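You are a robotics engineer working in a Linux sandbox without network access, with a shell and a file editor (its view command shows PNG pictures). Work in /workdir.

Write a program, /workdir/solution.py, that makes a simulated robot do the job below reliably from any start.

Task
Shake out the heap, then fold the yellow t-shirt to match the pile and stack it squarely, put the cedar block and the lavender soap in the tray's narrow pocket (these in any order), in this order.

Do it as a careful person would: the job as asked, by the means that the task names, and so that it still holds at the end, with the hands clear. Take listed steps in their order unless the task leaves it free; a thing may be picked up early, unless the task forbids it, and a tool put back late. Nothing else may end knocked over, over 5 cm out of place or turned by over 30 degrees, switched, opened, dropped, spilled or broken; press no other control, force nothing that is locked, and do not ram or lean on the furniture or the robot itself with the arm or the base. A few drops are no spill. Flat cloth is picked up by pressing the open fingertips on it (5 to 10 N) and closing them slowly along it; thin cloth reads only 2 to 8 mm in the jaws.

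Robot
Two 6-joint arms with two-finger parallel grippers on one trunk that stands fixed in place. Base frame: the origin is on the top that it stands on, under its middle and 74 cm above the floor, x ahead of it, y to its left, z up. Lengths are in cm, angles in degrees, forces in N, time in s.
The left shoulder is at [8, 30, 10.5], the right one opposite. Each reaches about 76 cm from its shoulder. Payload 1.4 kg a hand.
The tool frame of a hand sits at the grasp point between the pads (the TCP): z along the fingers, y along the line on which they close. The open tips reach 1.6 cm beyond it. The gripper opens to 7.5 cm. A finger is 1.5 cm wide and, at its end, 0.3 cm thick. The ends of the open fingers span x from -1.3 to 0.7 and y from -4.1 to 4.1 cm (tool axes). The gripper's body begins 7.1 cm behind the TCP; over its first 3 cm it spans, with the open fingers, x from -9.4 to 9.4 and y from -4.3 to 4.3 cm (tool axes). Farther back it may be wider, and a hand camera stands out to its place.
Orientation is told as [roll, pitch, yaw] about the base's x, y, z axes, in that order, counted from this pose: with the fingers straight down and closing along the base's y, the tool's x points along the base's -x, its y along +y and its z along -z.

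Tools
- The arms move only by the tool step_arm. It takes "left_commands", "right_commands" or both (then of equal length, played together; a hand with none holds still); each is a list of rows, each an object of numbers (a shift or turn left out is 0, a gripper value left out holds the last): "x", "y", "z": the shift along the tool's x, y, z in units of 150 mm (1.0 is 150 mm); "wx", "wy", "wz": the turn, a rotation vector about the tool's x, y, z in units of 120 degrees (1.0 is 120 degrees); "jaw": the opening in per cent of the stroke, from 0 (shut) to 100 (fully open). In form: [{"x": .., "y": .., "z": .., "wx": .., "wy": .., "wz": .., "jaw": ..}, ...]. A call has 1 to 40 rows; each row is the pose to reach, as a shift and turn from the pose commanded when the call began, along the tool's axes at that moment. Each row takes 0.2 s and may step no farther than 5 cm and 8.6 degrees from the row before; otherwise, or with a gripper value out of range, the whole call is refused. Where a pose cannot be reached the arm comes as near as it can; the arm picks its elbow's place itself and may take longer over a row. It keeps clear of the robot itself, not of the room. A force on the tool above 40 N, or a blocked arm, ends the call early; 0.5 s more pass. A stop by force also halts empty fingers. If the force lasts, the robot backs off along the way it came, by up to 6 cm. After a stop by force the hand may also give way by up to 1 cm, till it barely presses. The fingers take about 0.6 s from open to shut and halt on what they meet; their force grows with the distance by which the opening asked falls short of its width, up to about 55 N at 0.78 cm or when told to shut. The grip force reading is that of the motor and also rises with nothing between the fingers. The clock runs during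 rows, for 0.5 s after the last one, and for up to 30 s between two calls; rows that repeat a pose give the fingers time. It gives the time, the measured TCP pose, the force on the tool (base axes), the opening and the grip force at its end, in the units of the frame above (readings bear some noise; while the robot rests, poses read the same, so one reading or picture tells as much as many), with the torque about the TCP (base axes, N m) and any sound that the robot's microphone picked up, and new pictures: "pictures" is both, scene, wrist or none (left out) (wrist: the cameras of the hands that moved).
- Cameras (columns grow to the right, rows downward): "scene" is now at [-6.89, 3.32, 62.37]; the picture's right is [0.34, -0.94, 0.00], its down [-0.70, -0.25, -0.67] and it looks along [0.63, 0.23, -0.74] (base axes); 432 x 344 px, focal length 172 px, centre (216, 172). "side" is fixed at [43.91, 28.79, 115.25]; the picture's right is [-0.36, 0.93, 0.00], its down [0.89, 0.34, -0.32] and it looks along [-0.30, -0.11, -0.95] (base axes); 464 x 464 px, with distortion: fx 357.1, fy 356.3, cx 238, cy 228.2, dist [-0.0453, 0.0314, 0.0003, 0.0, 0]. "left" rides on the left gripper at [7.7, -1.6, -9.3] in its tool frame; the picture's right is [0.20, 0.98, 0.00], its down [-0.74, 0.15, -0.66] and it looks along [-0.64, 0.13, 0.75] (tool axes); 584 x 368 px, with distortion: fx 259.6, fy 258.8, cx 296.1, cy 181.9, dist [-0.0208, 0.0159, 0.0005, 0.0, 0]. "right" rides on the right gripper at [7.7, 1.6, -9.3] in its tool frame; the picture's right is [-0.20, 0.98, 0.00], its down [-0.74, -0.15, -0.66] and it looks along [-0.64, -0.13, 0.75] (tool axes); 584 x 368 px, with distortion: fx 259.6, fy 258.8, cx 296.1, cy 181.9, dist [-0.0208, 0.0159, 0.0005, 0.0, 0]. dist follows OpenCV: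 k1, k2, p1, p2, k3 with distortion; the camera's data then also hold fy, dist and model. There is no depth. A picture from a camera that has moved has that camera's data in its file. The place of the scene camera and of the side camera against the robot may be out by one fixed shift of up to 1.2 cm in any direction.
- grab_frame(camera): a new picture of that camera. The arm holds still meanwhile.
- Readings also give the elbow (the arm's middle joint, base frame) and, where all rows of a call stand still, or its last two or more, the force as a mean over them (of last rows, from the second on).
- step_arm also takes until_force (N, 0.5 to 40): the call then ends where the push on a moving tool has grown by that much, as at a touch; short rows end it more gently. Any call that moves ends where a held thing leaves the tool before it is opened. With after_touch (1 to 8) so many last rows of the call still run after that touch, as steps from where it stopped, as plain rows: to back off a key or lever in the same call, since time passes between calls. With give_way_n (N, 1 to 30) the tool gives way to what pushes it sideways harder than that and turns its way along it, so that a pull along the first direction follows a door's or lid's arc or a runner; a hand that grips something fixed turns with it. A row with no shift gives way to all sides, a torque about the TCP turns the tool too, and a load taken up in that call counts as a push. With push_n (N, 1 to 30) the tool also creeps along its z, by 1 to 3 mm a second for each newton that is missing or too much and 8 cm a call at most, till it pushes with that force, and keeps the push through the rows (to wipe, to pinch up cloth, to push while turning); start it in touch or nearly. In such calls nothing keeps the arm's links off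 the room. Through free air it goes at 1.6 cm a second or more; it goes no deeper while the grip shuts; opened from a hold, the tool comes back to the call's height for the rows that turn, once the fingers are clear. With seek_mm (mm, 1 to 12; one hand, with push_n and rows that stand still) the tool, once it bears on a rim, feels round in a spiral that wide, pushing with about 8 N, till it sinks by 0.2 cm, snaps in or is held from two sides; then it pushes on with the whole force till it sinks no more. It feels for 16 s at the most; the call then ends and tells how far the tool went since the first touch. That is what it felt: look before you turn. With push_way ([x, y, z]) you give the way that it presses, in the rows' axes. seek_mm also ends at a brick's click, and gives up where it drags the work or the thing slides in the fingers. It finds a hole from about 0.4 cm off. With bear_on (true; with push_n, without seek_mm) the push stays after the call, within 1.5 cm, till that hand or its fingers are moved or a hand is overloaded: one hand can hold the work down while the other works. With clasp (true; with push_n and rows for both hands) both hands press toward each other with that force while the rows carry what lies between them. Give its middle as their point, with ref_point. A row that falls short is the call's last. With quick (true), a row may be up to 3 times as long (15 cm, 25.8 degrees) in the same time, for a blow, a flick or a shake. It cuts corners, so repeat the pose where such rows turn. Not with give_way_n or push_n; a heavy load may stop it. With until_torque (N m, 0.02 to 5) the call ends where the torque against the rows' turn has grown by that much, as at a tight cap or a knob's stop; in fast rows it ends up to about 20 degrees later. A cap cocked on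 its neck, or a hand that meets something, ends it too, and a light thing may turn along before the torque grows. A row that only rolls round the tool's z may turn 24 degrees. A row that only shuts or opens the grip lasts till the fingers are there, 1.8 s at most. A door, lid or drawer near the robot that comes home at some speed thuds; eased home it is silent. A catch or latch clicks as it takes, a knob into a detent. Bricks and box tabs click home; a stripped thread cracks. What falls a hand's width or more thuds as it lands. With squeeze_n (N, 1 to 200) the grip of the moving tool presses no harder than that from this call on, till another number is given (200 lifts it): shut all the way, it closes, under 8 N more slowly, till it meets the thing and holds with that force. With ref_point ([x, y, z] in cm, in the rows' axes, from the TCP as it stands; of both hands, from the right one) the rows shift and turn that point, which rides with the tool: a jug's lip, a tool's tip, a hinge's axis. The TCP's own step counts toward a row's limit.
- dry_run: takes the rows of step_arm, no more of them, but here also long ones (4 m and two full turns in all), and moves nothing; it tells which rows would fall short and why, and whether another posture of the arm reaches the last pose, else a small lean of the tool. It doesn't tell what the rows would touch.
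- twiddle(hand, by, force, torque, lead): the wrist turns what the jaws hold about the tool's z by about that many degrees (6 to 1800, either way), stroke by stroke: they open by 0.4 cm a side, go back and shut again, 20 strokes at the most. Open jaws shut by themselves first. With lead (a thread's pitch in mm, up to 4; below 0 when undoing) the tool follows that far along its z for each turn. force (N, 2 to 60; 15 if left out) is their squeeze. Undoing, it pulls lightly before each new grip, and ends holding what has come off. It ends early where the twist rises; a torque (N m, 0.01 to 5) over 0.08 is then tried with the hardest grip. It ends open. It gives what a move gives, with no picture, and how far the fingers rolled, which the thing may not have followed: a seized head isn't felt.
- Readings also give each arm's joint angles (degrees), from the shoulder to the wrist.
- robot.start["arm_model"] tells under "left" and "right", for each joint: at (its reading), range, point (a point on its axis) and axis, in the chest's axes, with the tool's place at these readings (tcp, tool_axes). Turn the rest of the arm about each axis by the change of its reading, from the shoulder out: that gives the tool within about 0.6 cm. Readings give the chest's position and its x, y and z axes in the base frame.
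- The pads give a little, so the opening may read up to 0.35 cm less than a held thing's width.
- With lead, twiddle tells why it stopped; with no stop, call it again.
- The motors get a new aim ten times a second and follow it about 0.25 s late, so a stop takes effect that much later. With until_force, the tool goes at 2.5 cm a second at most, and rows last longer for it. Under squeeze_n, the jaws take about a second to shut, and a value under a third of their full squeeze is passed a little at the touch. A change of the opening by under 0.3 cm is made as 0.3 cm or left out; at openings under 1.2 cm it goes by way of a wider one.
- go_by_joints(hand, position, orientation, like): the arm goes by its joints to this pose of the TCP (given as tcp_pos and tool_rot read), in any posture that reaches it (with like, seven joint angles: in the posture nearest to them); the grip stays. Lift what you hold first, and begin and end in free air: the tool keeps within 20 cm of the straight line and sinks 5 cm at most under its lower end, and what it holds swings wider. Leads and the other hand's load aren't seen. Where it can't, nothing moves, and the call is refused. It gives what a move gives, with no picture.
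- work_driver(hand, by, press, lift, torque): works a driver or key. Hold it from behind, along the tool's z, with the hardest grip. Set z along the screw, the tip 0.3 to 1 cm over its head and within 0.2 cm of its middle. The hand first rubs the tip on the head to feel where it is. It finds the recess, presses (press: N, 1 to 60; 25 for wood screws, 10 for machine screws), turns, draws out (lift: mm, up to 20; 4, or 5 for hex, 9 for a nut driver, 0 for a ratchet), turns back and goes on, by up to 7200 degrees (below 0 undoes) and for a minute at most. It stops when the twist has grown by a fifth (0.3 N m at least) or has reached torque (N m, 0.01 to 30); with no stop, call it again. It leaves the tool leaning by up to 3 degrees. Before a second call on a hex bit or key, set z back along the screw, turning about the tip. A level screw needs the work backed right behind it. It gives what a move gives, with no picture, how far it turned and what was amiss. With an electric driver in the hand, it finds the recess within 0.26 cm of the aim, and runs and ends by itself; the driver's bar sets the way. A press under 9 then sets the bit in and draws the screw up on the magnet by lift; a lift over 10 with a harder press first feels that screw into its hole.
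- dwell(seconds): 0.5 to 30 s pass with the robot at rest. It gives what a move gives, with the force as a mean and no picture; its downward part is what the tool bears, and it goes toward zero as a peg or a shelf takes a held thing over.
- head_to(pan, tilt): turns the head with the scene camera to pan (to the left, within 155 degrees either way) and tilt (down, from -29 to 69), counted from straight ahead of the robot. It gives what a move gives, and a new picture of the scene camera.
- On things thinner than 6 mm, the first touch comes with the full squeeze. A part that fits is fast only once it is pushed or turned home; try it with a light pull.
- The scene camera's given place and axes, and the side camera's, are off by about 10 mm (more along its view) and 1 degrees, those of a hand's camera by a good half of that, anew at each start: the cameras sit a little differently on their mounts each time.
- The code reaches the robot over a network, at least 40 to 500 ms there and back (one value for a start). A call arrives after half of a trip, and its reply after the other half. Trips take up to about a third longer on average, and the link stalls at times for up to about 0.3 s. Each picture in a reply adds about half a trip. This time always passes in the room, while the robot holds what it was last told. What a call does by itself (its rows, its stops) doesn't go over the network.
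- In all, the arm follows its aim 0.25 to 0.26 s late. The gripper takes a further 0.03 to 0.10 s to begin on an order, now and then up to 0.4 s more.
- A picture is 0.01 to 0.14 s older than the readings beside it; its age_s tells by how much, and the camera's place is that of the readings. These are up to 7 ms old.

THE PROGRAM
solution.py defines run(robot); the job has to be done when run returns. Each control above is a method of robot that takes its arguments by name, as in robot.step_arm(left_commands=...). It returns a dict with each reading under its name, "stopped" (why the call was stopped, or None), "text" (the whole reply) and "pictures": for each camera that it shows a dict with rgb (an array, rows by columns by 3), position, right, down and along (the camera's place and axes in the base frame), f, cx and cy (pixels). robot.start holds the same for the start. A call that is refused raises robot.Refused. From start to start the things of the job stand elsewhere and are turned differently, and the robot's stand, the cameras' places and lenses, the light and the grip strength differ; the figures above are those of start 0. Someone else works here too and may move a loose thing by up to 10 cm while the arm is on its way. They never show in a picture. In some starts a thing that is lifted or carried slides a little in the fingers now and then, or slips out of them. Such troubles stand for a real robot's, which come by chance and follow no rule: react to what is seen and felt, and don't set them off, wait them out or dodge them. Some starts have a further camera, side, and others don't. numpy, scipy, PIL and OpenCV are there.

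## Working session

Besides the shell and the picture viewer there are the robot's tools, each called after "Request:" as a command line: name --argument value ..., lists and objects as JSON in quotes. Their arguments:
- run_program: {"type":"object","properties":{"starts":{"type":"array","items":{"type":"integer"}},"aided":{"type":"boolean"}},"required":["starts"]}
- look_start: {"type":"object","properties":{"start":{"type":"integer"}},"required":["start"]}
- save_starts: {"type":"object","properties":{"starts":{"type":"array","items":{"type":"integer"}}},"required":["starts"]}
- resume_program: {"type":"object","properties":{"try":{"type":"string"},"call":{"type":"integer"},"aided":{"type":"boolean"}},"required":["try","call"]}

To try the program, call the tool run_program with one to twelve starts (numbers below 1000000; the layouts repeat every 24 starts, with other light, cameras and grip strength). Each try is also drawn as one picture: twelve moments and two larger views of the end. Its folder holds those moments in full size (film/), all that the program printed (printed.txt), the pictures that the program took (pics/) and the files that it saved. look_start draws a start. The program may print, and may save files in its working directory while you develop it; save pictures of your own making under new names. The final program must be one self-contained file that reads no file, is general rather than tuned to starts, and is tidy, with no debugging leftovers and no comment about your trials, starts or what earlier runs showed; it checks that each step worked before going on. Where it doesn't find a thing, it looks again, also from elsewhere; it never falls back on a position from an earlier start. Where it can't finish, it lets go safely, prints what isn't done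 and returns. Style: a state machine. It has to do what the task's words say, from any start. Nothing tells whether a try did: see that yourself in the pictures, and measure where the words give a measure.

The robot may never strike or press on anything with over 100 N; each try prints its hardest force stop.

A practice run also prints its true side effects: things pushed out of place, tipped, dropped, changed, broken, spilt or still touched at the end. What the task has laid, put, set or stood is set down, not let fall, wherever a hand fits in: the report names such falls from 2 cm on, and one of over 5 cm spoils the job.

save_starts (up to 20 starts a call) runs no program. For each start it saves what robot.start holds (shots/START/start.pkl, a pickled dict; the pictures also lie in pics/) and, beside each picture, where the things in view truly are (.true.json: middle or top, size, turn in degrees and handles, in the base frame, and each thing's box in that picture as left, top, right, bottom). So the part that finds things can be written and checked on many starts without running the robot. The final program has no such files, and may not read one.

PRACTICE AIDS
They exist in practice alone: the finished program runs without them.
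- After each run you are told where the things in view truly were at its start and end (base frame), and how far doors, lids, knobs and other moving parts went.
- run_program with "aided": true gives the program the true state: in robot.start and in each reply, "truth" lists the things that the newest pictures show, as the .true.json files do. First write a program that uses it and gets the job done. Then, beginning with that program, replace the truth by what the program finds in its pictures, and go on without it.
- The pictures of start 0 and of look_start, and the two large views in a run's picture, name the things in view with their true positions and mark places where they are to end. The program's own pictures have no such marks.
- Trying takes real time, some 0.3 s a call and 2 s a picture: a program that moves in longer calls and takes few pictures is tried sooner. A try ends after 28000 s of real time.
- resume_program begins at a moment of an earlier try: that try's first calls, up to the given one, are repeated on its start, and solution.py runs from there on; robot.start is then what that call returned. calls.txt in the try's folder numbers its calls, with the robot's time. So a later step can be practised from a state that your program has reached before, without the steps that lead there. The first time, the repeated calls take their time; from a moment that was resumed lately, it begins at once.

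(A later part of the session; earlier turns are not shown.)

View /workdir/out/a.png

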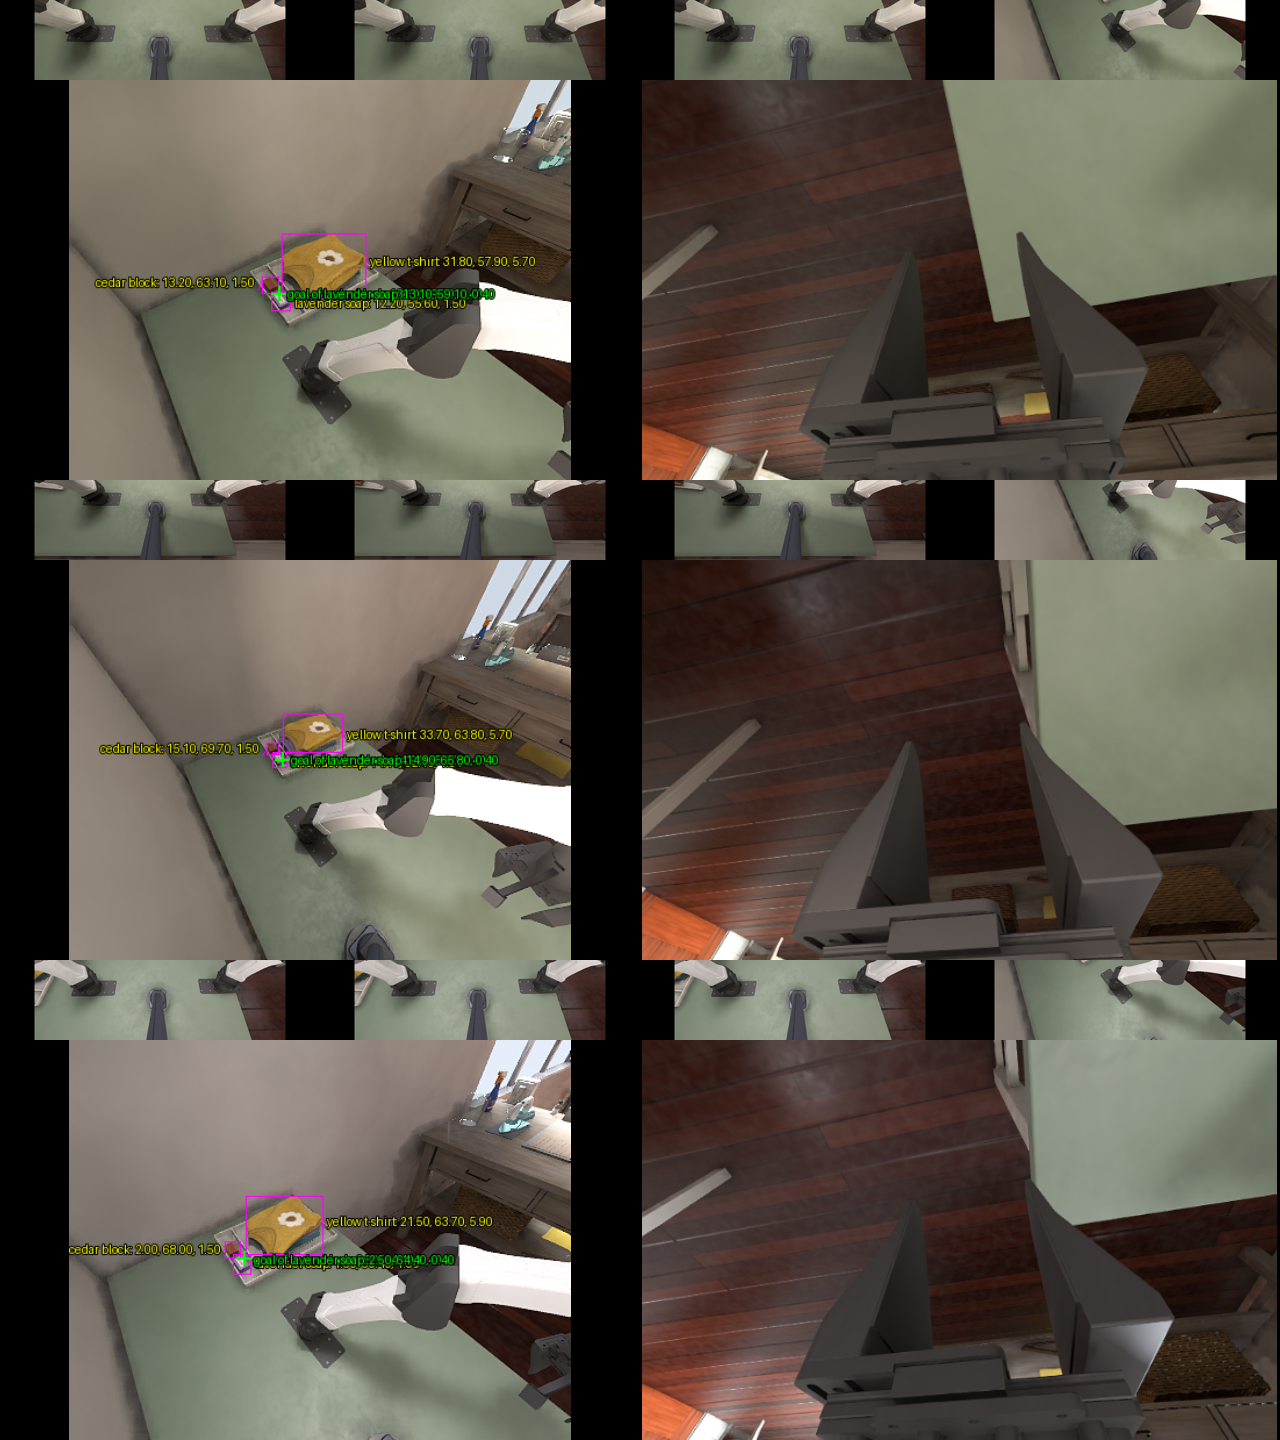

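```bash
cd /workdir; wc -l src/*.py solution.py; cat src/e_job.py
```

```text
    45 src/a_head.py
   219 src/b_see.py
    75 src/c_shape.py
   273 src/d_move.py
   781 src/e_job.py
  1373 solution.py
  2766 total


# ---------------------------------------------------------------- the job

WATCH, END_WATCH = (0, 56), (52, 46)                    # head pan and tilt for the work area and the table's left end
PANS = (0, 20, -20)                                     # further turns of the head, to look again from elsewhere
ASIDE = {hand: pose((24, 42 * SIDE[hand]), 15) for hand in HANDS}
PRESS = 0.7                                             # a TCP aim this low presses the tips on the table
GRASP = 1.9                                             # TCP height for the block and the soap
TRAY, RIM, FLOOR = vec(35.0, 25.5), 2.6, 0.4            # the tray's length and width, its rim's and floor's height
TRAY_LINES = (-17.2, -11.2, 17.2), (-12.45, 12.45)      # its rims and the divider, from its middle
POCKET = -14.2                                          # the narrow pocket, along the tray from its middle
PILE, PILE_TOP = vec(22.9, 18.9), 4.7
PACKET = vec(22.6, 18.1)                                # the folded shirt's length and width
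FLAPS = {"left": (4.15, 4.45), "right": (13.35, 14.15)}  # from each hand to the first fold, on a narrow and a deep table
SLEEVE = 9.0                                            # how far a sleeve reaches beyond the shirt's side
STRIP = vec(18, 16.0)                                   # the near hem corner's place for the last fold
TRAY_NEAR = vec(28, -5, -94)                            # the tray's place and yaw while the shirt is rolled over
HANDLE = 7.5                                            # where along the tray its rim is taken
HANDOVER = vec(28, 4)                                   # where both hands reach the table at ease
# Ways to take a small thing: the pitch, and how far the TCP stays back from its middle. The last are for an arm's foot.
LEANS = ((0, 0), (-15, 0), (15, 0), (30, 0)), ((-28, 0), (-38, 0.8), (-38, 2.0))

# Where the left hand looks at its own (1) or at the other arm's (-1) mounting plate; mirrored for the right.
PLATE_VIEWS = ((1, (17, 12, 13, 50, 0, 0)), (-1, (15, -4, 13, -55, -15, 0)), (-1, (15, -12, 13, -100, 0, 0)),
               (1, (15, 14, 15, -160, 0, 0)))

# Two hands only a folded shirt's width apart must splay to keep their wrists and cameras clear of each other.
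# Share of the way, height, then yaw, pitch and roll of the left and of the right hand.
HALF_FOLD = ((0.0, PRESS, (8, -20, 0), (15, 28, 0)),
             (0.0, 3, (8, -20, -10), (12, 28, 20)),
             (0.12, 9, (0, -10, -25), (5, 28, 15)),
             (0.48, 15, (0, -12, -30), (0, 26, 8)),
             (0.85, 10, (-12, 0, -30), (-3, 23, 8)),
             (1.0, 3.9, (-20, 8, -30), (-8, 11, 4)))
# The same for the folded shirt, held by its last fold: drawing it onto the pile, and rolling it over there.
TAKE_FOLD = ((12, -21, -12), (24, 27, -13))
FOLD_BITES, FOLD_GAPS = vec(0.6, 1.25), vec(3.7, 4.3)   # how far inside that fold each hand comes down, and how wide open
DRAW_UP = ((0.0, 6, (6, -22, -12), (16, 26, 2)),
           (0.2, 9.7, (3, -18, -20), (6, 28, 18)),
           (0.7, 9.7, (0, -12, -24), (0, 28, 28)),
           (1.0, 7.7, (0, -12, -26), (0, 28, 30)))
# Here a row begins with the way along and across the pile from its middle, the height over it, and a turn that makes
# up for the cloth that wraps round the left hand's slanting fingers.
ROLL_OVER = ((-14, -0.5, 3.8, 0, (3, -18, -18), (6, 28, 16)),
             (-25, -0.9, 8, 0, (0, -10, -24), (0, 30, 30)),
             (-26.5, -0.9, 12, 0, (0, 0, -28), (0, 30, 30)),
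             (-20, -0.7, 12.5, 1, (0, -8, -30), (0, 30, 20)),
             (-12, -0.5, 11.5, 2, (0, -10, -30), (0, 30, 15)),
             (0, -0.2, 8, 3, (-12, 0, -30), (-4, 23, 8)),
             (8.7, 0, 4.2, 4, (-21, 8, -30), (-10, 11, 4)))


def closing_yaw(direction, near):
    """The yaw closest to `near` at which the fingers close along this direction."""
    return near + wrapped(bearing(direction) + 90 - near, 180)


def mirrored(hand, left):
    """A pose for the left hand as the same for this hand."""
    return vec(*left) * (1, SIDE[hand], 1, SIDE[hand], 1, SIDE[hand])


def leaning(upright, towards, angle):
    """The pose with the fingers pointing that far towards a direction."""
    return upright + angle * vec(0, 0, 0, 0, heading(upright[3]) @ towards, heading(upright[3] + 90) @ towards)


def dipped(grip, outward):
    """The grip with its outer finger a little the lower, so that it gathers the cloth's undermost layer too."""
    return grip - (0, 0, 0, 0, 0, 6 * np.sign(heading(grip[3] + 90) @ outward))


def shifted(poses, x=0.0, y=0.0, z=0.0):
    return {hand: one + (x, y, z, 0, 0, 0) for hand, one in poses.items()}


def abreast(middle, z, direction, offsets, splay):
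    """Both hands' poses on a line of this direction, each so far along it from the middle."""
    return {hand: by_tips(hand, pose(middle + offset * heading(direction), z, direction + yaw, pitch, roll))
            for hand, offset, (yaw, pitch, roll) in zip(HANDS, offsets, splay)}


def left_end(points, out):
    """The middle of a folded shirt's left end, and the shirt's width there."""
    across, along = points @ out, points @ left_of(out)
    far, near = np.quantile(across[np.abs(along - along.max() + 5) < 3], (0.995, 0.005))
    reach = np.mean([along[np.abs(across - side) < 0.6].max() for side in (far - 2, near + 2)])
    return (far + near) / 2 * out + reach * left_of(out), far - near


def arc(starts, ends, rise=0.8):
    """The way on which held points turn over a fold line to these poses."""
    way = []
    for angle in np.linspace(0, np.pi, 7)[1:]:
        way.append({hand: starts[hand] + (ends[hand] - starts[hand]) * (1 - np.cos(angle)) / 2 for hand in ends})
        for hand, end in ends.items():
            radius = np.linalg.norm((end - starts[hand])[:2]) / 2
            way[-1][hand][2] = 2.2 + (end[2] - 2.2) * angle / np.pi + rise * radius * np.sin(angle)
    return way


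class Job:
    def __init__(self, robot):
        self.arms = Arms(robot)
        self.head, self.visits, self.misses, self.tries = None, Counter(), Counter(), 0
        self.tray, self.home, self.pile = None, None, vec(3.2, 0)
        self.done, self.given_up = set(), set()

    # ---- looking

    def look(self, head=WATCH):
        """The newest picture from the head, turned this way."""
        if head != self.head:
            self.arms.call("head_to", pan=head[0], tilt=head[1])
        elif "scene" not in self.arms.reading["pictures"]:
            self.arms.call("grab_frame", camera="scene")
        self.head = head
        return self.arms.reading["pictures"]["scene"]

    def view(self, z=0.5, pan=0):
        picture = Picture(self.look((WATCH[0] + pan, WATCH[1])), self.mount)
        return Plan(picture, (-4, max(self.front + 1.5, 50)), (self.right, 48), z, self.tint)

    def far_view(self, z, pan=0, hand="left"):
        """The table's far end on this hand's side, with the arm swung out of the way."""
        self.move(hand).travel({hand: mirrored(hand, (27, -10, 16, -30, 0, 0))}).wait(1).play()
        picture = Picture(self.look((SIDE[hand] * END_WATCH[0] + pan, END_WATCH[1])), self.mount)
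        return Plan(picture, (-12, self.front + 4), sorted(SIDE[hand] * vec(20, 84)), z, self.tint)

    def shows(self, hand, name, place, within, z=1.0):
        """Whether the newest picture from a hand's camera shows the block or the soap so near this place."""
        picture, window = self.arms.picture(hand), [(one - 18, one + 18) for one in place]
        table = Plan(picture, *window, z)
        table.seen &= self.on_table(table, 1.5)
        plan = Plan(picture, *window, z, table.greenest())
        plan.seen = table.seen
        seen = small_things(plan, name, plan.seen & ~self.over_pile(np.dstack([plan.x, plan.y]), 1.5))
        print("shows", name, place.round(1), [(round(float(a), 1), b.round(1).tolist(), c) for a, b, c in seen[:3]])  #dbg
        return any(misfit < 3 and np.linalg.norm(middle - place) < within for misfit, middle, _ in seen)

    def on_table(self, plan, margin=0.3):
        robot = (np.hypot(plan.x, plan.y) < 6) | (plan.x < PLATE_X[1] + 0.6) & (np.abs(np.abs(plan.y) - 30) < 30.6 - PLATE_Y)
        return plan.seen & (plan.x < self.front - margin) & (plan.y > self.right + margin) & ~robot

    def shirt(self, z=0.5):
        """A view, and where the shirt shows in it. Glare pales its colour, and its colour bleeds over the dark floor."""
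        for pan in PANS:
            plan = self.view(z, pan)
            glare = (plan.rgb[..., 1] > 240) & (plan.rgb[..., 2] < 225)
            yellow = (plan.likeness("shirt") > np.where(glare, 0.2, 0.5)) & ((plan.x < self.front + 1.5) | (z > 3))
            over_floor = plan.eye[0] + (plan.x - plan.eye[0]) * plan.eye[2] / (plan.eye[2] - z) > self.front
            if yellow.any():
                yellow &= ~over_floor | (plan.light > np.median(plan.light[yellow]) - 0.55)
            parts = plan.blobs(plan.opened(yellow, 0.3), 40)
            if parts:
                return plan, ndimage.binary_fill_holes(parts[0])
        raise Trouble("the shirt is not in view")

    def cloth(self, z=0.5):
        plan, mask = self.shirt(z)
        return plan.points(mask)

    def find_tray(self):
        """Finds the tray about where it was left, or else by the pile in it. Gives the view."""
        view = self.far_view if self.tray is None or self.tray[1] > 35 else self.view
        for pan in PANS:
            plan = view(RIM, pan)
            guesses, yaw = ([], 0) if self.tray is None else ([self.tray[:2]], self.tray[2])
            for part in plan.blobs(plan.closed(plan.opened(plan.likeness("pile", 30) > 0.5, 0.8), 3), 150)[:1]:
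                guesses.append(plan.points(part).mean(0) - 4.5 * heading(yaw))
            fits = [plan.frame(TRAY_LINES, guess, yaw, 5, 14) for guess in guesses]
            fit = max(fits, key=lambda fit: fit.contrast, default=None)
            print("tray", self.tray, fit)  #dbg
            if fit and fit.contrast >= 0.03:
                self.tray = np.r_[fit.middle, fit.yaw]
                return plan
        raise Trouble("the tray is not in view")

    def find_pile(self, plan):
        """How far the pile's middle lies along and across the tray. Its collar's end is too ragged to count."""
        along, purple = heading(self.tray[2]), plan.likeness("pile", 30)
        pile = plan.box(purple, self.tray[:2] + 4.2 * along, self.tray[2], PILE - (2, 1), (3.4, 3.9), 2.5, 4, 1.5)
        return self.on_tray(pile.middle + (pile.size[0] / 2 - 11.1) * along)

    def packet(self, floor=0.0):
        """The points of the shirt once it is folded in half, and the direction across it."""
        points = self.cloth(floor + 1.5)
        x, y = points.mean(0)
        fold = side_line(points, vec(0, 1), -x + vec(-7, 7))[0]
        far, near = (side_line(points, vec(way, 0), way * y + vec(-7, 7))[0] for way in (1, -1))
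        return points, unit(far - near - left_of(fold))

    def find(self, name):
        """The middle of the block or the soap, and the yaw of its length. In glaring light its colour is faint."""
        for hand in (None, "right", "left"):
            plan = self.far_view(1.0, hand=hand) if hand else self.view(1.0)
            if hand:
                self.aside(self.move(hand))
            where = self.on_table(plan) & ~self.over_pile(np.dstack([plan.x, plan.y]), 2.5)
            for colour, misfit in ((0.5, 2.6), (0.27, 1.35)):
                found = small_things(plan, name, where, colour)
                if found and found[0][0] < misfit:
                    return found[0][1:]
        raise Trouble("the %s is not in view" % name)

    def pile_middle(self):
        return self.tray[:2] + self.pile[0] * heading(self.tray[2]) + self.pile[1] * heading(self.tray[2] + 90)

    def on_tray(self, points):
        """How far these points lie along and across the tray from its middle."""
        return (points - self.tray[:2]) @ np.array([heading(self.tray[2]), heading(self.tray[2] + 90)]).T

    def over_pile(self, points, margin):
        if self.tray is None:
            return np.zeros(points.shape[:-1], bool)
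        return (np.abs(self.on_tray(points) - self.pile) < PILE / 2 + margin).all(-1)

    def in_pocket(self, place):
        return self.tray is not None and (np.abs(self.on_tray(place) - (POCKET, 0)) < (2, 11)).all()

    # ---- moving

    def move(self, *hands):
        return Motion(self.arms, hands or HANDS)

    def aside(self, motion):
        """Ends the motion with its hands out of the head camera's way."""
        hands = list(motion.rows)
        if not motion.travel({hand: ASIDE[hand] for hand in hands}).wait(1).play("scene"):
            self.retreat(hands)
        for hand in self.arms.unsure & set(hands):
            self.arms.settle(hand)

    def retreat(self, hands):
        """From anywhere to the side: up together, then one hand after the other, the farther one first."""
        self.move(*hands).by(z=max(11 - min(self.arms.pose[hand][2] for hand in hands), 1)).play()
        for hand in sorted(hands, key=lambda hand: -self.arms.pose[hand][0]):
            x, y = self.arms.pose[hand][:2] * (1, SIDE[hand])
            if y < 25:
                self.move(hand).by(x=max(22 - x, 1) * (y < 15), y=SIDE[hand] * max(15 - y, 10 * (x > 24))).play()
            if not self.move(hand).travel({hand: ASIDE[hand]}).play():
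                self.arms.pose[hand] = ASIDE[hand]
            self.arms.settle(hand)

    def recover(self, hands):
        """Lowers whatever these hands hold over the table, lets go of it and takes them out of the way."""
        aloft = [hand for hand in hands if 0.03 < self.arms.opening(hand) < 1
                 and (self.arms.pose[hand][2] > 14 or self.arms.pose[hand][0] > self.front)]
        if aloft:
            motion = self.move(*aloft)
            inside = {hand: pose((min(x, 24), y), max(z, 12), yaw) for hand, (x, y, z, yaw, _, _) in motion.pose.items()}
            motion.to(inside).to({hand: pose(at, 8, at[3]) for hand, at in inside.items()}).play(slack=8)
        self.move(*hands).jaw([self.arms.opening(hand) + 2.5 for hand in hands]).wait(5).play(squeeze_n=200)
        self.retreat(hands)

    def first_reachable(self, hand, poses, spare=0.0):
        """The first of these poses that the hand, as wide open as it is, can come down to, even if it lay so much nearer."""
        for end in poses:
            low = np.array([end, end + (0, 0, 2.5, 0, 0, 0)])
            way = [np.r_[max(end[0], 26), end[1], 12, end[3:]], np.r_[end[:2], 11, end[3:]], end,
                   end + np.r_[unit(SHOULDER[hand][:2] - end[:2]), 0, 0, 0, 0], end - (spare, 0, 0, 0, 0, 0)]
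            if joint_margin(hand, low[:, :3], plain_axes(low)).min() > 3 and self.arms.can_reach({hand: way}):
                return end
        raise Trouble("the %s hand finds no way to its place" % hand)
< truncated lines 273-508 >
...:
            flap = np.interp(self.front, (37, 47), FLAPS[hand])
            ends[hand] = leaning(pose((x + 2 * flap, y), 2.7, yaw), vec(-1, 0), 20)
        self.follow(arc(starts, ends))
        self.let_go()
        if self.cloth()[:, 0].min() < starts["left"][0] - 3:
            raise Trouble("the near side did not stay folded")
        return "draw_in"

    def drag(self, way, x):
        """Takes the near (-1) or far (1) folded edge by its ends and draws it square to this x."""
        points = self.cloth()
        normal, edge = side_line(points, vec(way, 0), sorted(way * (points[:, 1].mean() + vec(-14, 14))))
        along, inset = way * left_of(normal), 2.0
        band = points[np.abs(points @ normal - edge + inset) < 0.6] @ along
        grips, ends = {}, {}
        for hand, end in zip(HANDS, (band.max() - 1.3, band.min() + 1.3)):
            grips[hand] = dipped(pose((edge - inset) * normal + end * along, PRESS, closing_yaw(along, 0)), SIDE[hand] * along)
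            ends[hand] = pose((x - way * inset, STRIP[1] + end - band.max()), 2.6)
        print("drag", grips, ends)  #dbg
        self.pinch(grips)
        self.carry(self.move().by(z=2.2).to(ends, 15).wait(1))
        self.let_go()
        if abs(np.quantile(self.cloth()[:, 0], 0.5 + 0.49 * way) - x) > 3.5:
            raise Trouble("the shirt did not follow")

    def draw_in(self):
        self.drag(-1, np.clip(self.front - 36, 11.5, 17))
        return "fold_far"

    def draw_out(self):
        self.drag(1, min(STRIP[0] + PILE[1], self.front - 1.8))
        return "fold_half"

    def fold_far(self):
        """Folds the far side in by the hem's corner and the cuff; again, where either has stayed out.

        The hem's end is made the narrower, to stay hidden later. A cuff that hangs off the table takes two goes.
        """
        plan, mask = self.shirt()
        points, ring = plan.points(mask), resampled(plan.outline(mask))
        normal, edge = side_line(points, vec(-1, 0), (-16, 14))
        out, along = -normal, -left_of(normal)
        line, again = PACKET[1] - edge, self.visits["fold_far"] - self.tries > 1
        hem_end = ring @ along > (ring @ along).max() - 16
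        tips = (max(ring[hem_end], key=lambda p: p @ (out + along)),
                max(ring[~hem_end], key=lambda p: p @ (out - 0.4 * along * (not again))))
        hanging = tips[1][0] > self.front - 1 and tips[1] @ out - line < SLEEVE + 0.5
        grips, ends = {}, {}
        for hand, tip, more, depth in zip(HANDS, tips, (0.8, -0.5 - 1.2 * hanging), (5.0, 11.5)):
            print("far", hand, tip, tip @ out - line)  #dbg
            if tip @ out - line > (2 if again else 0.5):
                place = tip - 0.7 * out - SIDE[hand] * 1.3 * along * (hand == "left" or not again)
                place = place - max(0, place[0] - self.front + 2.2) * out
                beyond, yaw = place @ out - line, closing_yaw(out, -90 * SIDE[hand])
                grips[hand] = dipped(pose(place, PRESS, yaw), out)
                inside = max(beyond + more, depth if again else 2.5)
                ends[hand] = leaning(pose(place - (beyond + inside) * out, 3.0, yaw), out, 20)
                if again:
                    break
        if not grips or self.visits["fold_far"] - self.tries > 4:
            return "draw_out"
        self.pinch(grips)
        self.follow(arc(grips, ends))
        self.let_go(*grips)
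        return "fold_far"

    def fold_half(self):
        points = self.cloth(1.0)
        near, far = side_line(points, vec(-1, 0), (-14, 16))[0], side_line(points, vec(1, 0), (-16, 14))[0]
        out = unit(far - near)
        along = left_of(out)
        collar, hem = np.quantile(points @ along, (0.002, 0.998))
        sides = lambda low, high: np.quantile(points[(points @ along > low) & (points @ along < high)] @ out, (0.995, 0.005))
        drift = sides(collar + 5, collar + 12).mean() - sides(hem - 5, hem).mean() + 0.5
        line, ear = collar + PACKET[0] - 0.7, 2.6
        starts, ends = {}, {}
        far, near = sides(hem - 4, hem) + 0.3 * min(self.tries, 2) * vec(-1, 1)
        for hand, across in zip(HANDS, (np.clip(near + 16.5, far - 1.5, far - 1.1), np.clip(far - 15.3, near + 1.1, near + 1.5))):
            reach = (points[np.abs(points @ out - across) < 0.6] @ along).max()
            starts[hand] = across * out + (reach - 0.9) * along
            ends[hand] = (across + drift) * out + (2 * line - reach + ear + 1.0) * along
        way = [{hand: by_tips(hand, pose(starts[hand] + share * (ends[hand] - starts[hand]), z, bearing(out) + yaw, pitch, roll))
                for hand, (yaw, pitch, roll) in zip(HANDS, angles)} for share, z, *angles in HALF_FOLD]
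        print("half", collar, hem, drift, starts, ends)  #dbg
        self.pinch({"right": way[0]["right"]}, gap=3.6, height=6)
        self.carry(self.move("right").to(way[1]))
        self.pinch({"left": way[0]["left"]}, gap=3.6, height=6, first={"left": way[0]["left"] + (3, 12, 11, 0, 0, 0)})
        self.follow(way[1:], 20)
        self.release_flip()
        if np.ptp(self.cloth(1.5) @ along) > PACKET[0] + 8:
            raise Trouble("the hem did not stay folded over")
        return "fetch_tray"

    def release_flip(self):
        """Lets go at the end of a flip to the right, brushing the pinched edge flat."""
        self.move().jaw(2.5).wait(3).by(y=-2.3, speed=10).by(x=0.5, z=4, speed=12).play()
        z = self.arms.pose["left"][2] + 5
        self.aside(self.move().to({"left": pose((38, 2), z + 2, -10, 0, -10), "right": pose((21, -23), z, 0, 10)}))

    def fetch_tray(self):
        """Brings the tray up to the folded shirt, since only one arm reaches its own place."""
        goal = vec(TRAY_NEAR[0], self.packet()[0][:, 1].max() + 6.3 + TRAY[0] / 2, -90)
        self.find_tray()
        self.slide_tray(self.tray_route(goal))
        self.aside(self.move("left"))
        return "draw_up"

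    def draw_up(self):
        self.pile = self.find_pile(self.find_tray())
        print("mid", self.home, self.tray, self.pile)  #dbg
        start, direction, offsets = self.take_fold()
        along, turn = heading(self.tray[2]), self.tray[2] + 90 - direction
        end = self.pile_middle() + (self.pile_middle()[1] - 20.5) * along
        self.follow([abreast(start + share * (end - start), z, direction + share * turn, offsets, splay)
                     for share, z, *splay in DRAW_UP], 12)
        motion = self.move().jaw(3).wait(4).by(y=0.7, z=3, speed=10)
        motion.to({"left": motion.pose["left"] + (2, 4, 4, 0, 0, 0), "right": motion.pose["right"] + (0, -3, 4, 0, 0, 0)})
        self.aside(motion.to({"left": pose((38, 32), 17, 0, 0, -10), "right": pose((23, -8), 17, 0, 10)}))
        if not self.over_pile(self.cloth(PILE_TOP).mean(0), -2):
            raise Trouble("the shirt did not come onto the pile")
        return "shift_tray"

    def shift_tray(self):
        self.find_tray()
        self.slide_tray([TRAY_NEAR])
        self.aside(self.move("left").by(x=7, z=2))
        return "stack"

    def stack(self):
        """Rolls the shirt over on the pile. Its loose end stays down all the while, so that nothing swings open."""
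        self.find_tray()
        along, middle, direction = heading(self.tray[2]), self.pile_middle(), self.tray[2] + 90
        print("near", self.tray, middle)  #dbg
        offsets = self.take_fold(PILE_TOP)[2]
        self.follow([abreast(middle + ahead * along + across * left_of(along), PILE_TOP + z, direction + turn, offsets, splay)
                     for ahead, across, z, turn, *splay in ROLL_OVER])
        self.release_flip()
        return "check_stack"

    def check_stack(self):
        """Measures the stack. If the collar's end lies off to one side, draws it across by the other side's edge.

        Where the lower half shows on that side, the fingers take the upper one alone, by its shoulder.
        """
        self.find_tray()
        points = self.on_tray(self.cloth(PILE_TOP + 0.9)) - self.pile
        along, across = points.T  #dbg
        ends = lambda values: np.quantile(values, (0.003, 0.997)).round(1) if len(values) else None  #dbg
        print("square", ends(along), ends(across), [ends(across[np.abs(along - at) < 1.5]) for at in (-7, 0, 7)], [ends(along[np.abs(across - at) < 1]) for at in (-6, 0, 6)])  #dbg
        bounds = np.quantile(points, (0.003, 0.997), axis=0)
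        off, collar = np.abs(bounds - np.outer((-0.5, 0.5), PILE)).max(), bounds[0, 0]
        sides = lambda at, reach: np.quantile(points[np.abs(points[:, 0] - collar - at) < reach, 1], (0.005, 0.995))
        skew = sides(3.5, 0.5).mean() + 0.3 if off < 6 else 0
        print("skew", skew)  #dbg
        if abs(skew) > 1.4 and self.visits["check_stack"] <= 2:
            shoulder, body = (abs(sides(*part)[int(skew < 0)]) for part in ((3.5, 0.5), (6.5, 2)))
            at, edge = (3.2, shoulder) if body > shoulder + 1 else (6.5, body)
            along, out = heading(self.tray[2]), -np.sign(skew) * heading(self.tray[2] + 90)
            place = self.pile_middle() + (collar + at) * along + (edge - 1.1) * out
            self.pinch({"left": dipped(pose(place, PILE_TOP + PRESS - 0.3, closing_yaw(out, -75)), out)}, 4.0, 6)
            self.carry(self.move("left").by(z=2).by(*(abs(skew) - 0.4) * out, speed=5).wait(1))
            self.let_go("left")
            return "check_stack"
        print("The shirt's edges lie within %.1f cm of the pile's." % off)
        if off <= 2.5:
            self.done.add("shirt")
        return "return_tray"

    def return_tray(self):
        if self.home is not None:
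            self.find_tray()
            print("back", self.tray, self.home)  #dbg
            if (np.abs(self.tray - self.home) > (2.5, 2.5, 8)).any() and self.visits["return_tray"] <= 3:
                self.slide_tray(self.tray_route(self.home))
                return "return_tray"
            self.aside(self.move("left"))
        return "hand_over"

    def waiting(self):
        return [name for name in THINGS if name not in self.done | self.given_up]

    def hand_over(self):
        """Sets the next small thing down where the left hand gets at it."""
        if not self.waiting():
            return "finish"
        name = self.waiting()[0]
        place, _ = self.find(name)
        if self.in_pocket(place):
            self.done.add(name)
            return "hand_over"
        if np.linalg.norm(place - HANDOVER) < 12 or self.visits["hand_over"] > 16:
            return "stow"
        hand = "left" if place[1] > 0 else "right"
        angle = self.take(hand, name)
        self.put(hand, HANDOVER, [wrapped(90 - angle + 30 * SIDE[hand], 180) - 30 * SIDE[hand]])
        return "hand_over"

    def stow(self):
        name, lean = self.waiting()[0], 15
        self.find_tray()
        self.aside(self.move("left"))
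        angle = self.take("left", name, by_ends=True, leans=[[(lean, 0)]])
        onward, start, floor = heading(self.tray[2]), self.arms.pose["left"], self.arms.measured_pose("left")[2] + FLOOR
        pocket, yaw = self.tray[:2] + POCKET * onward, self.tray[2] + wrapped(90 - angle, 180)
        first = np.clip(54 - pocket[1], 3.8, 8.3)
        spot = pocket - 0.4 * onward + (first - 7.6 * bool(self.done & set(THINGS))) * left_of(onward)
        bends = np.array([(27, min(self.tray[1] - 18, 30)), (max(pocket[0], 16), 40), (max(spot[0], 10), min(spot[1], 48)),
                          (spot[0], min(spot[1], 52)), spot])
        lift = 9.4 if self.over_pile(np.linspace(bends[:-1], bends[1:], 9), 3.5).any() else 5.2
        way = [pose(bend, GRASP + lift, yaw + turn, lean) for bend, turn in zip(bends, (-35, -15, 0, 0, 0))]
        self.bring("left", [start + (0, 0, 2.8, 0, 0, 0), np.r_[way[0][:2], GRASP + 2.8, way[0][3:]]] + way)
        at = lambda shift, lift: pose(spot + shift * onward, GRASP + lift, yaw, lean)
        for shift in (0, 1.2, -1.2):
            self.bring("left", [at(shift, 4.5), at(shift, FLOOR - 0.1)], 8)
            print("floor", self.arms.measured_pose("left")[2] - floor)  #dbg
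            if self.arms.measured_pose("left")[2] < floor + 1.2:
                break
            self.bring("left", [at(shift, 5.2)], 8)
        else:
            self.bring("left", way[::-1])
            self.put("left", HANDOVER, [yaw])
            raise Trouble("the %s did not go into the pocket" % name)
        self.move("left").jaw(self.arms.opening("left") + 1.5).wait(4).by(z=4, speed=10).by(z=6).wait(1).play("wrist")
        laid = self.shows("left", name, spot, 3.5, 1.4)
        self.aside(self.move("left"))
        if not laid:
            raise Trouble("the %s does not show in the pocket" % name)
        self.done.add(name)
        return "hand_over"

    def finish(self):
        """Takes a last look at the tray, with the hands clear of it."""
        self.find_tray()

    # ---- after a step has failed

    def after(self, state, failures):
        """Makes the hands safe after this state has failed so many times, and gives the state to go on with."""
        holding = [hand for hand in HANDS if self.holds(hand, 0.05)]
        if state in TWO_HANDED and len(holding) == 2 and failures % 3:
            return TWO_HANDED[state]
        if state in RIGHT_HANDED and "right" in holding and failures % 3:
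            self.recover(["left"])
            return state
        self.recover(HANDS)
        if state in ("hand_over", "stow"):
            self.given_up.update(self.waiting()[:1] if failures >= 5 else ())
            return "hand_over"
        if failures >= 5:
            return INSTEAD.get(state, "return_tray")
        return "take_right_sleeve" if state in (*TWO_HANDED, *RIGHT_HANDED) else state


# States that begin with the shirt in the right hand or in both; with the latter, the state that can start over in that hold.
RIGHT_HANDED = ("take_left_sleeve", "take_hem")
TWO_HANDED = {"shake_out": "shake_out", "spread": "spread", "fold_near": "spread"}
# Where the job goes on when a state keeps failing. After any of the shirt's, the tray is put back.
INSTEAD = {"survey": None, "gauge_arms": "clear_area", "clear_area": "take_right_sleeve",
           "return_tray": "hand_over", "finish": None}


def run(robot):
    job, state, failures = Job(robot), "survey", Counter()
    troubles = Trouble, robot.Refused, ValueError, IndexError      # the last two: a shape too odd to be measured
    while state:
        step = (state, *job.waiting()[:1])
        job.visits[state] += 1
        job.tries = failures[step]
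        try:
            state = getattr(job, state)()
        except troubles as trouble:
            print("%s: %s" % (state, trouble))
            failures[step] += 1
            try:
                state = job.after(state, failures[step])
            except troubles:
                state = None
    for name in ("shirt", *THINGS):
        if name not in job.done:
            print("Not done: the %s is not in its place." % name)
```

```bash
cd /workdir/runs; ls 056_start2057/pics | grep png | tr '\n' ' '; echo; tail -130 056_start2057/calls.txt | cut -c1-150 | head -90
```

```text
000_left.png 000_right.png 000_scene.png 000_side.png 004_scene.png 005_left.png 006_left.png 007_left.png 009_left.png 010_scene.png 011_right.png 012_right.png 013_right.png 015_right.png 016_scene.png 018_scene.png 020_right.png 025_scene.png 027_scene.png 029_right.png 034_scene.png 035_scene.png 040_scene.png 048_scene.png 054_scene.png 056_scene.png 060_scene.png 064_scene.png 067_scene.png 074_scene.png 076_scene.png 083_scene.png 084_scene.png 088_scene.png 095_scene.png 101_scene.png 104_scene.png 113_scene.png 114_scene.png 115_scene.png 117_scene.png 119_right.png 123_scene.png 125_scene.png 126_scene.png 128_scene.png 130_left.png 134_left.png 136_scene.png 138_scene.png 140_right.png 144_scene.png 146_scene.png 147_scene.png 149_scene.png 151_left.png 155_left.png 156_scene.png 158_scene.png 
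13 27.2 s step_arm
14 30.7 s step_arm
15 32.6 s step_arm
16 32.7 s grab_frame
17 32.8 s dry_run
18 35.2 s step_arm
19 39.7 s step_arm
20 39.8 s dry_run
21 43.4 s step_arm
22 46.4 s step_arm
23 48.1 s step_arm
24 48.1 s grab_frame
25 48.3 s dry_run
26 50.7 s step_arm
27 55.2 s step_arm
28 55.2 s dry_run
29 58.9 s step_arm
30 61.8 s step_arm
31 62.8 s step_arm
32 64.2 s step_arm
33 64.3 s dry_run
34 69.5 s step_arm
35 70.7 s step_arm
36 72.5 s step_arm
37 72.6 s dry_run
38 77.4 s step_arm
39 82.6 s step_arm
40 86.4 s step_arm
41 89.6 s step_arm
42 91.2 s step_arm
43 91.3 s dry_run
44 96.5 s step_arm
45 101.0 s step_arm
46 105.4 s step_arm
47 109.5 s step_arm
48 112.9 s step_arm
49 118.0 s step_arm
50 119.8 s step_arm
51 127.8 s step_arm
52 132.7 s step_arm
53 136.9 s step_arm
54 140.7 s step_arm
55 145.2 s step_arm
56 146.6 s step_arm
57 150.0 s step_arm
58 155.4 s step_arm
59 156.6 s step_arm
60 161.4 s step_arm
61 165.4 s step_arm
62 167.6 s step_arm
63 170.8 s step_arm
64 173.0 s step_arm
65 174.7 s head_to
66 178.5 s step_arm
67 180.2 s step_arm
68 188.0 s step_arm
69 189.6 s step_arm
70 191.8 s step_arm
71 193.6 s step_arm
72 195.3 s head_to
73 196.0 s dry_run
74 201.2 s step_arm
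75 205.2 s step_arm
76 210.2 s step_arm
77 213.5 s step_arm
78 215.3 s step_arm
79 218.3 s step_arm
80 219.9 s step_arm
81 222.2 s step_arm
82 224.8 s step_arm
83 225.2 s dry_run
84 230.7 s step_arm
85 236.3 s step_arm
86 238.5 s step_arm
87 241.5 s step_arm
88 246.9 s step_arm
89 248.3 s step_arm
90 252.1 s step_arm
91 256.2 s step_arm
92 257.9 s step_arm
93 266.8 s step_arm
94 268.3 s step_arm
95 269.9 s step_arm
96 272.5 s step_arm
97 274.7 s step_arm
98 276.4 s head_to
99 278.9 s step_arm
100 280.6 s head_to
101 282.4 s step_arm
102 282.5 s grab_frame
```

```bash
cd /workdir; sed -n 272,512p src/e_job.py
```

```text
        return self.first_reachable(hand, [dipped(pose(place, PRESS, closing_yaw(direction, near) + turn, pitch), direction)
                                           for turn, pitch in changes], 1.5)

    def holds(self, hand, least=0.08):
        return self.arms.opening(hand) > least and self.arms.reading[hand + "_finger_force"] > 3

    def pinch(self, grips, gap=4.0, height=8.0, first=None, least=0.08):
        """Presses the open fingertips on the cloth and closes them. Backs out again unless they catch enough of it."""
        motion, grips = self.move(*grips).jaw(gap), shifted(grips, z=(0, -0.3, 0.4, -0.6)[self.tries % 4])
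        if first:
            motion.travel(first)
        motion.travel(shifted(grips, z=height)).wait(1).to(shifted(grips, z=4.2)).to(shifted(grips, z=1.3), 6)
        motion.to(grips, 6).wait(2).shut(5).play(slack=2)
        held_back = [hand for hand in grips if self.arms.reading[hand + "_finger_force"] < 30]
        shut = all(self.arms.opening(hand) < np.min(gap) - 1 for hand in grips)
        if held_back and shut:
            self.move(*held_back).by(z=2).shut(3).play()
        missed = [hand for hand in grips if shut and not self.holds(hand, least if self.tries < 2 else 0.08)]
        if missed or not shut:
            self.misses.update(missed)
            self.move(*grips).jaw(gap).wait(4).by(z=3, speed=12).to(shifted(grips, z=height)).to(first or {}).play(slack=3)
            raise Trouble("the fingers caught too little cloth")
        self.misses.clear()

    def let_go(self, *hands, gap=3.0):
        self.aside(self.move(*hands).jaw(gap).wait(4).by(z=3, speed=12).by(z=7))

    def carry(self, motion, pictures=None):
        if not motion.play(pictures, slack=3, jolts=2):
            raise Trouble("a hand fell short of its way")
        if not all(self.holds(hand, 0.05) for hand in motion.rows):
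            raise Trouble("the shirt slipped from the fingers")

    def shake(self, motion):
        for _ in range(2):
            motion.by(z=-11, speed=60).wait(1).by(z=11, speed=60).wait(1)
        return motion

    def follow(self, way, speed=16):
        motion = self.move(*way[0])
        for poses in way:
            motion.to(poses, speed)
        self.carry(motion.wait(1))

    def take(self, hand, name, by_ends=False, leans=LEANS):
        """Picks up a small thing; gives the angle from the hand's yaw to the thing's length."""
        self.move(hand).jaw(7.5).wait(4).play(squeeze_n=200)
        place, along = self.find(name)
        yaws = sorted((wrapped(along + turn) for turn in (90, -90)), key=abs)
        if not by_ends:
            yaws = sorted((wrapped(along + turn) for turn in (0, 180)), key=abs) + yaws
        grip = self.first_reachable(hand, [pose(place + back * heading(yaw + off), GRASP, yaw + off, pitch)
                                           for group in leans for off in (0, 15, -15, 30, -30)
                                           for pitch, back in group for yaw in yaws])
        print("take", name, place.round(1), along, grip[3:])  #dbg
        motion = self.move(hand).travel({hand: grip + (0, 0, 9, 0, 0, 0)}).wait(1).to({hand: grip + (0, 0, 4, 0, 0, 0)})
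        if not motion.wait(2).play("wrist") or self.tries < 2 and not self.shows(hand, name, place, 2):
            raise Trouble("the %s does not show between the fingers" % name)
        whole = self.move(hand).to({hand: grip}, 8).wait(1).jaw(0).wait(6).play(squeeze_n=35)
        if not whole or not 1.5 < self.arms.opening(hand) < np.hypot(THINGS[name][0], 0 if by_ends else THINGS[name][1]) + 0.4:
            raise Trouble("the fingers missed the %s" % name)
        return 90 * round(wrapped(along - grip[3], 180) / 90)

    def bring(self, hand, way, speed=20, pictures=None):
        """Carries the held thing through these poses."""
        held, motion = self.arms.opening(hand), self.move(hand)
        for one in way:
            motion.to({hand: one}, speed)
        if not motion.wait(2).play(pictures) or self.arms.opening(hand) < held - 1:
            raise Trouble("a thing slipped from the %s hand" % hand)

    def put(self, hand, place, yaws):
        """Carries the held thing low over the table and sets it down."""
        start, low = self.arms.pose[hand], vec(0, 0, 2.8, 0, 0, 0)
        end = self.first_reachable(hand, [pose(place, GRASP, yaw, start[4]) for yaw in (*yaws, start[3])])
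        self.bring(hand, [start + low, np.r_[max(start[0], 24), start[1:]] + low, end + low, end + low / 3, end])
        self.let_go(hand, gap=min(self.arms.opening(hand) + 2, 7.5))

    def slide_tray(self, stops):
        """Takes the tray by the rim of its right side and slides it through these stops: x, y and yaw."""
        def handle(at, out=0.0):
            return pose(at[:2] + HANDLE * heading(at[2]) - (TRAY[1] / 2 - 0.25 + out) * heading(at[2] + 90), 2.4, at[2])

        wide = handle(self.tray, 0.7)
        self.move("left").jaw(4.2).travel({"left": wide + (0, 0, 11, 0, 0, 0)}).wait(1).to({"left": wide}, 15).wait(2).play()
        if self.arms.measured("left")[0][2] > 3.6:
            raise Trouble("the fingers did not get round the tray's rim")
        self.move("left").jaw(0).to({"left": handle(self.tray)}).wait(5).play(squeeze_n=200)
        if not 0.2 < self.arms.opening("left") < 1.0:
            raise Trouble("the fingers missed the tray's rim")
        self.home = self.tray if self.home is None else self.home
        motion = self.move("left")
        for stop in stops:
            motion.to({"left": handle(stop)}, 12)
        goal = motion.pose["left"]
        motion.wait(2).play(slack=3)
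        at = self.arms.measured_pose("left")
        self.tray = np.r_[at[:2] - handle(vec(0, 0, at[3]))[:2], at[3]]
        if np.linalg.norm((goal - at)[:2]) > 5 or self.arms.opening("left") < 0.2:
            raise Trouble("the tray did not follow")
        self.move("left").by(*(goal - at)[:2], speed=6).wait(2).to({"left": goal}).play(slack=3)
        self.move("left").jaw(3).wait(4).by(z=11).play(slack=3)
        self.tray = stops[-1]

    def tray_route(self, goal):
        """The stops on the tray's way: it has to get past the left arm's foot, and makes a quarter turn."""
        lane, home = min(self.front - 5, 34), self.tray if self.home is None else self.home
        stops = [vec(lane, home[1], 0)] + [vec(lane, 30 - 3 * step, -30 * step) for step in range(4)] + [vec(TRAY_NEAR[0], 12, -90)]
        if goal[2] < -45:
            return [stop for stop in stops[:-1] if stop[1] < self.tray[1] + 1 and self.tray[2] > -80] + [goal]
        return [stop for stop in stops[::-1] if stop[1] > self.tray[1] + 1 and self.tray[1] < home[1] - 6] + [goal]

    def take_fold(self, floor=0.0):
        """Pinches all layers near the ends of the last fold; gives its middle, its direction and the hands' offsets on it."""
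        points, out = self.packet(floor)
        middle, width = left_end(points, out)
        deeper, ways = 0.25 * np.minimum([self.misses[hand] for hand in HANDS], 2), []
        offsets = vec(7.0, -7.3) + 0.3 * max(width - 18.2, 0) * vec(1, -1) + deeper[1] - deeper[0]
        print("fold", middle, width, bearing(out), np.ptp(points @ left_of(out)), deeper)  #dbg
        for turn, lean in ((0, 0), (8, 0), (16, -5)):
            splay = vec(*TAKE_FOLD) + (max(-3 - bearing(out), 0), 0, 0) + [(0, 0, 0), (turn, lean, 0)]
            grips = abreast(middle, floor + PRESS - 0.3 * (floor > 0), bearing(out), offsets, splay)
            for hand, bite in zip(HANDS, FOLD_BITES + deeper):
                grips[hand][:2] -= bite * left_of(out)
            ways.append({hand: [grip + (5, 10 * SIDE[hand], 11.5 + 1.5 * SIDE[hand], 0, 0, 0), grip + (0, 0, 6, 0, 0, 0), grip]
                         for hand, grip in grips.items()})
        way = next(filter(self.arms.can_reach, ways), ways[-1])
        print("lean", way["right"][-1])  #dbg
        first, grips = ({hand: way[hand][i] for hand in HANDS} for i in (0, -1))
        self.pinch(grips, FOLD_GAPS + 2 * deeper, 7, first, least=0.3)
        return middle - FOLD_BITES[0] * left_of(out), bearing(out), offsets

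    # ---- states

    def survey(self):
        self.move().by(z=4).to(ASIDE, 50).play()
        for hand in HANDS:
            self.arms.settle(hand)
        self.mount, self.tint, self.front, self.right = calibrate(self.look())
        return "gauge_arms"

    def gauge_arms(self):
        """Learns how far each arm's readings are off, from its camera's views of the mounting plates."""
        for hand in HANDS:
            errors, sights, motion = np.zeros(12), [], self.move(hand).jaw(0).travel({hand: mirrored(hand, (26, 12, 14, 40, 0, 0))})
            for plate, view in PLATE_VIEWS:
                if not motion.travel({hand: mirrored(hand, view)}).wait(2).play("wrist"):
                    raise Trouble("the %s hand did not get to its view" % hand)
                shot, motion = (self.arms.measured(hand), self.arms.reading["pictures"][hand]), self.move(hand)
                holes = plate_holes(hand_picture(hand, *shot, errors), plate * SIDE[hand])
                if holes:
                    sights.append((*shot, *holes))
                    errors = arm_errors(hand, sights)
            self.arms.errors[hand] = errors
            print("errors", hand, len(sights), errors.round(1))  #dbg
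            self.aside(self.move(hand).travel({hand: mirrored(hand, (26, 20, 15, -60, 0, 0))}))
        return "clear_area"

    def clear_area(self):
        """Parks the block and the soap at the table's right end, out of the shirt's way."""
        places = {name: self.find(name)[0] for name in THINGS}
        spots = [vec(np.clip(self.front - back, 24.5, most), max(self.right + 4, -35))
                 for back, most in ((4.5, 40), (14.5, 30), (4.5, 45), (14.5, 25))]
        for name, other in zip(THINGS, list(THINGS)[::-1]):
            if places[name][1] > -30.5:
                spot = max(spots, key=lambda spot: min(np.linalg.norm(spot - places[other]), 8))
                angle = self.take("right", name)
                self.put("right", spot, [wrapped(-angle - 30, 180) + 30, 0, 45])
                return "clear_area"
        self.move("right").wait(1).play("scene", squeeze_n=200)
        return "take_right_sleeve"

    def take_right_sleeve(self):
        """The tips of the sleeves are the heap's sharp corners. Pulling the right one out makes room for both hands."""
        plan, mask = self.shirt()
        (left, _, _), (right, outward, _) = opposite_tips(resampled(plan.outline(mask)), plan.eye)
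        across = unit(left - right)
        outward = heading(bearing(outward - across) + 25)
        self.pinch({"right": self.grip_pose("right", right - (0.4 + 0.3 * self.tries) * outward, outward, 20)}, 3.2, 11, least=0.17)
        self.carry(self.move("right").by(*-6 * across, z=3).wait(1), "scene")
        self.tip = left - (1, 2)
        return "take_left_sleeve"

    def take_left_sleeve(self):
        plan, mask = self.shirt()
        found = corners(resampled(plan.outline(mask)))
        self.tip, outward, _ = min(found, key=lambda c: np.linalg.norm(c[0] - self.tip) - 0.04 * min(c[2], 90))
        outward = unit(outward + unit(self.tip - self.arms.pose["right"][:2]))
        print("tip", self.tip, bearing(outward))  #dbg
        grip = self.grip_pose("left", self.tip - (0.7 + 0.3 * self.tries) * outward, outward, -20)
        self.pinch({"left": grip}, 3.4, 11, least=0.17)
        return "shake_out"

    def shake_out(self):
        """Lifts the heap by both sleeves, shakes it and draws it onto the table, face up."""
        both = lambda x, z, span: {hand: pose((x, 5 + SIDE[hand] * span / 2), z, -SIDE[hand] * 30) for hand in HANDS}
        low = np.interp(self.front, (37, 47, 52), (23, 18.5, 16))
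        ends = {"left": pose((18.5, 25), low, 30), "right": pose((15.5, -17), low, -15, 28, 18)}
        self.carry(self.shake(self.move().by(z=10).to(both(self.front + 2, 36, 44), 35)))
        self.carry(self.move().to(both(self.front + 1, low + 3, 43)).to(ends).to(shifted(ends, z=11 - low), 15))
        self.aside(self.move("left").to({"left": pose((20, 25), 6, 30)}).jaw(4).wait(4).by(z=8))
        return "take_hem"

    def take_hem(self):
        """The left hand takes the hem's corner on the side whose sleeve the right hand still holds."""
        plan, mask = self.shirt()
        corner, outward, _ = max(corners(resampled(plan.outline(mask))), key=lambda c: c[0] @ heading(-30))
        grip = self.grip_pose("left", corner - 1.7 * outward, heading(bearing(outward) + 45), -70)
        print("corner", corner, bearing(outward), grip)  #dbg
        self.pinch({"left": grip}, first={"left": pose((34, 20), 14, grip[3] / 2)})
        return "spread"

    def spread(self):
        """Hangs the shirt from that side and draws it onto the table, face down with its collar to the right."""
        both = lambda x, z, ahead, above: {"left": pose((x, 19), z, -10),
                                           "right": pose((x - ahead, -11.5), z + above, np.interp(x - ahead, (3, 9), (25, 70)))}
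        out, near = self.front + 4, np.clip(self.front - 26, 12, 18)
        self.carry(self.shake(self.move().by(z=10).to(both(out, 28, 0, SLEEVE), 35)))
        self.carry(self.move().to(both(out, 8, 0, SLEEVE)).to(both(out - 8, 6, SLEEVE - 1, 2))
                   .to(both(near + 6, 4, SLEEVE, 0)).to(both(near, 2.6, SLEEVE, 0)).wait(1), "scene")
        plan, mask = self.shirt()
        x, y = plan.points(mask).T
        print("spread", near, np.ptp(y[x > near + 10]), x.max(), plan.area(mask))  #dbg
        flat = plan.area(mask) > 650 and np.ptp(y[x > near + 10]) > 34.5 and x.max() > min(near + 32, self.front - 2)
        return "fold_near" if flat or self.visits["spread"] >= 3 else "spread"

    def fold_near(self):
        """Lays the held side over. Where much of the shirt hangs off the table, the flap comes out wider by itself."""
        starts, ends = dict(self.arms.pose), {}
        for hand, (x, y, _, yaw, _, _) in starts.items():
            flap = np.interp(self.front, (37, 47), FLAPS[hand])
            ends[hand] = leaning(pose((x + 2 * flap, y), 2.7, yaw), vec(-1, 0), 20)
        self.follow(arc(starts, ends))
        self.let_go()
        if self.cloth()[:, 0].min() < starts["left"][0] - 3:
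            raise Trouble("the near side did not stay folded")
        return "draw_in"

    def drag(self, way, x):
        """Takes the near (-1) or far (1) folded edge by its ends and draws it square to this x."""
        points = self.cloth()
```

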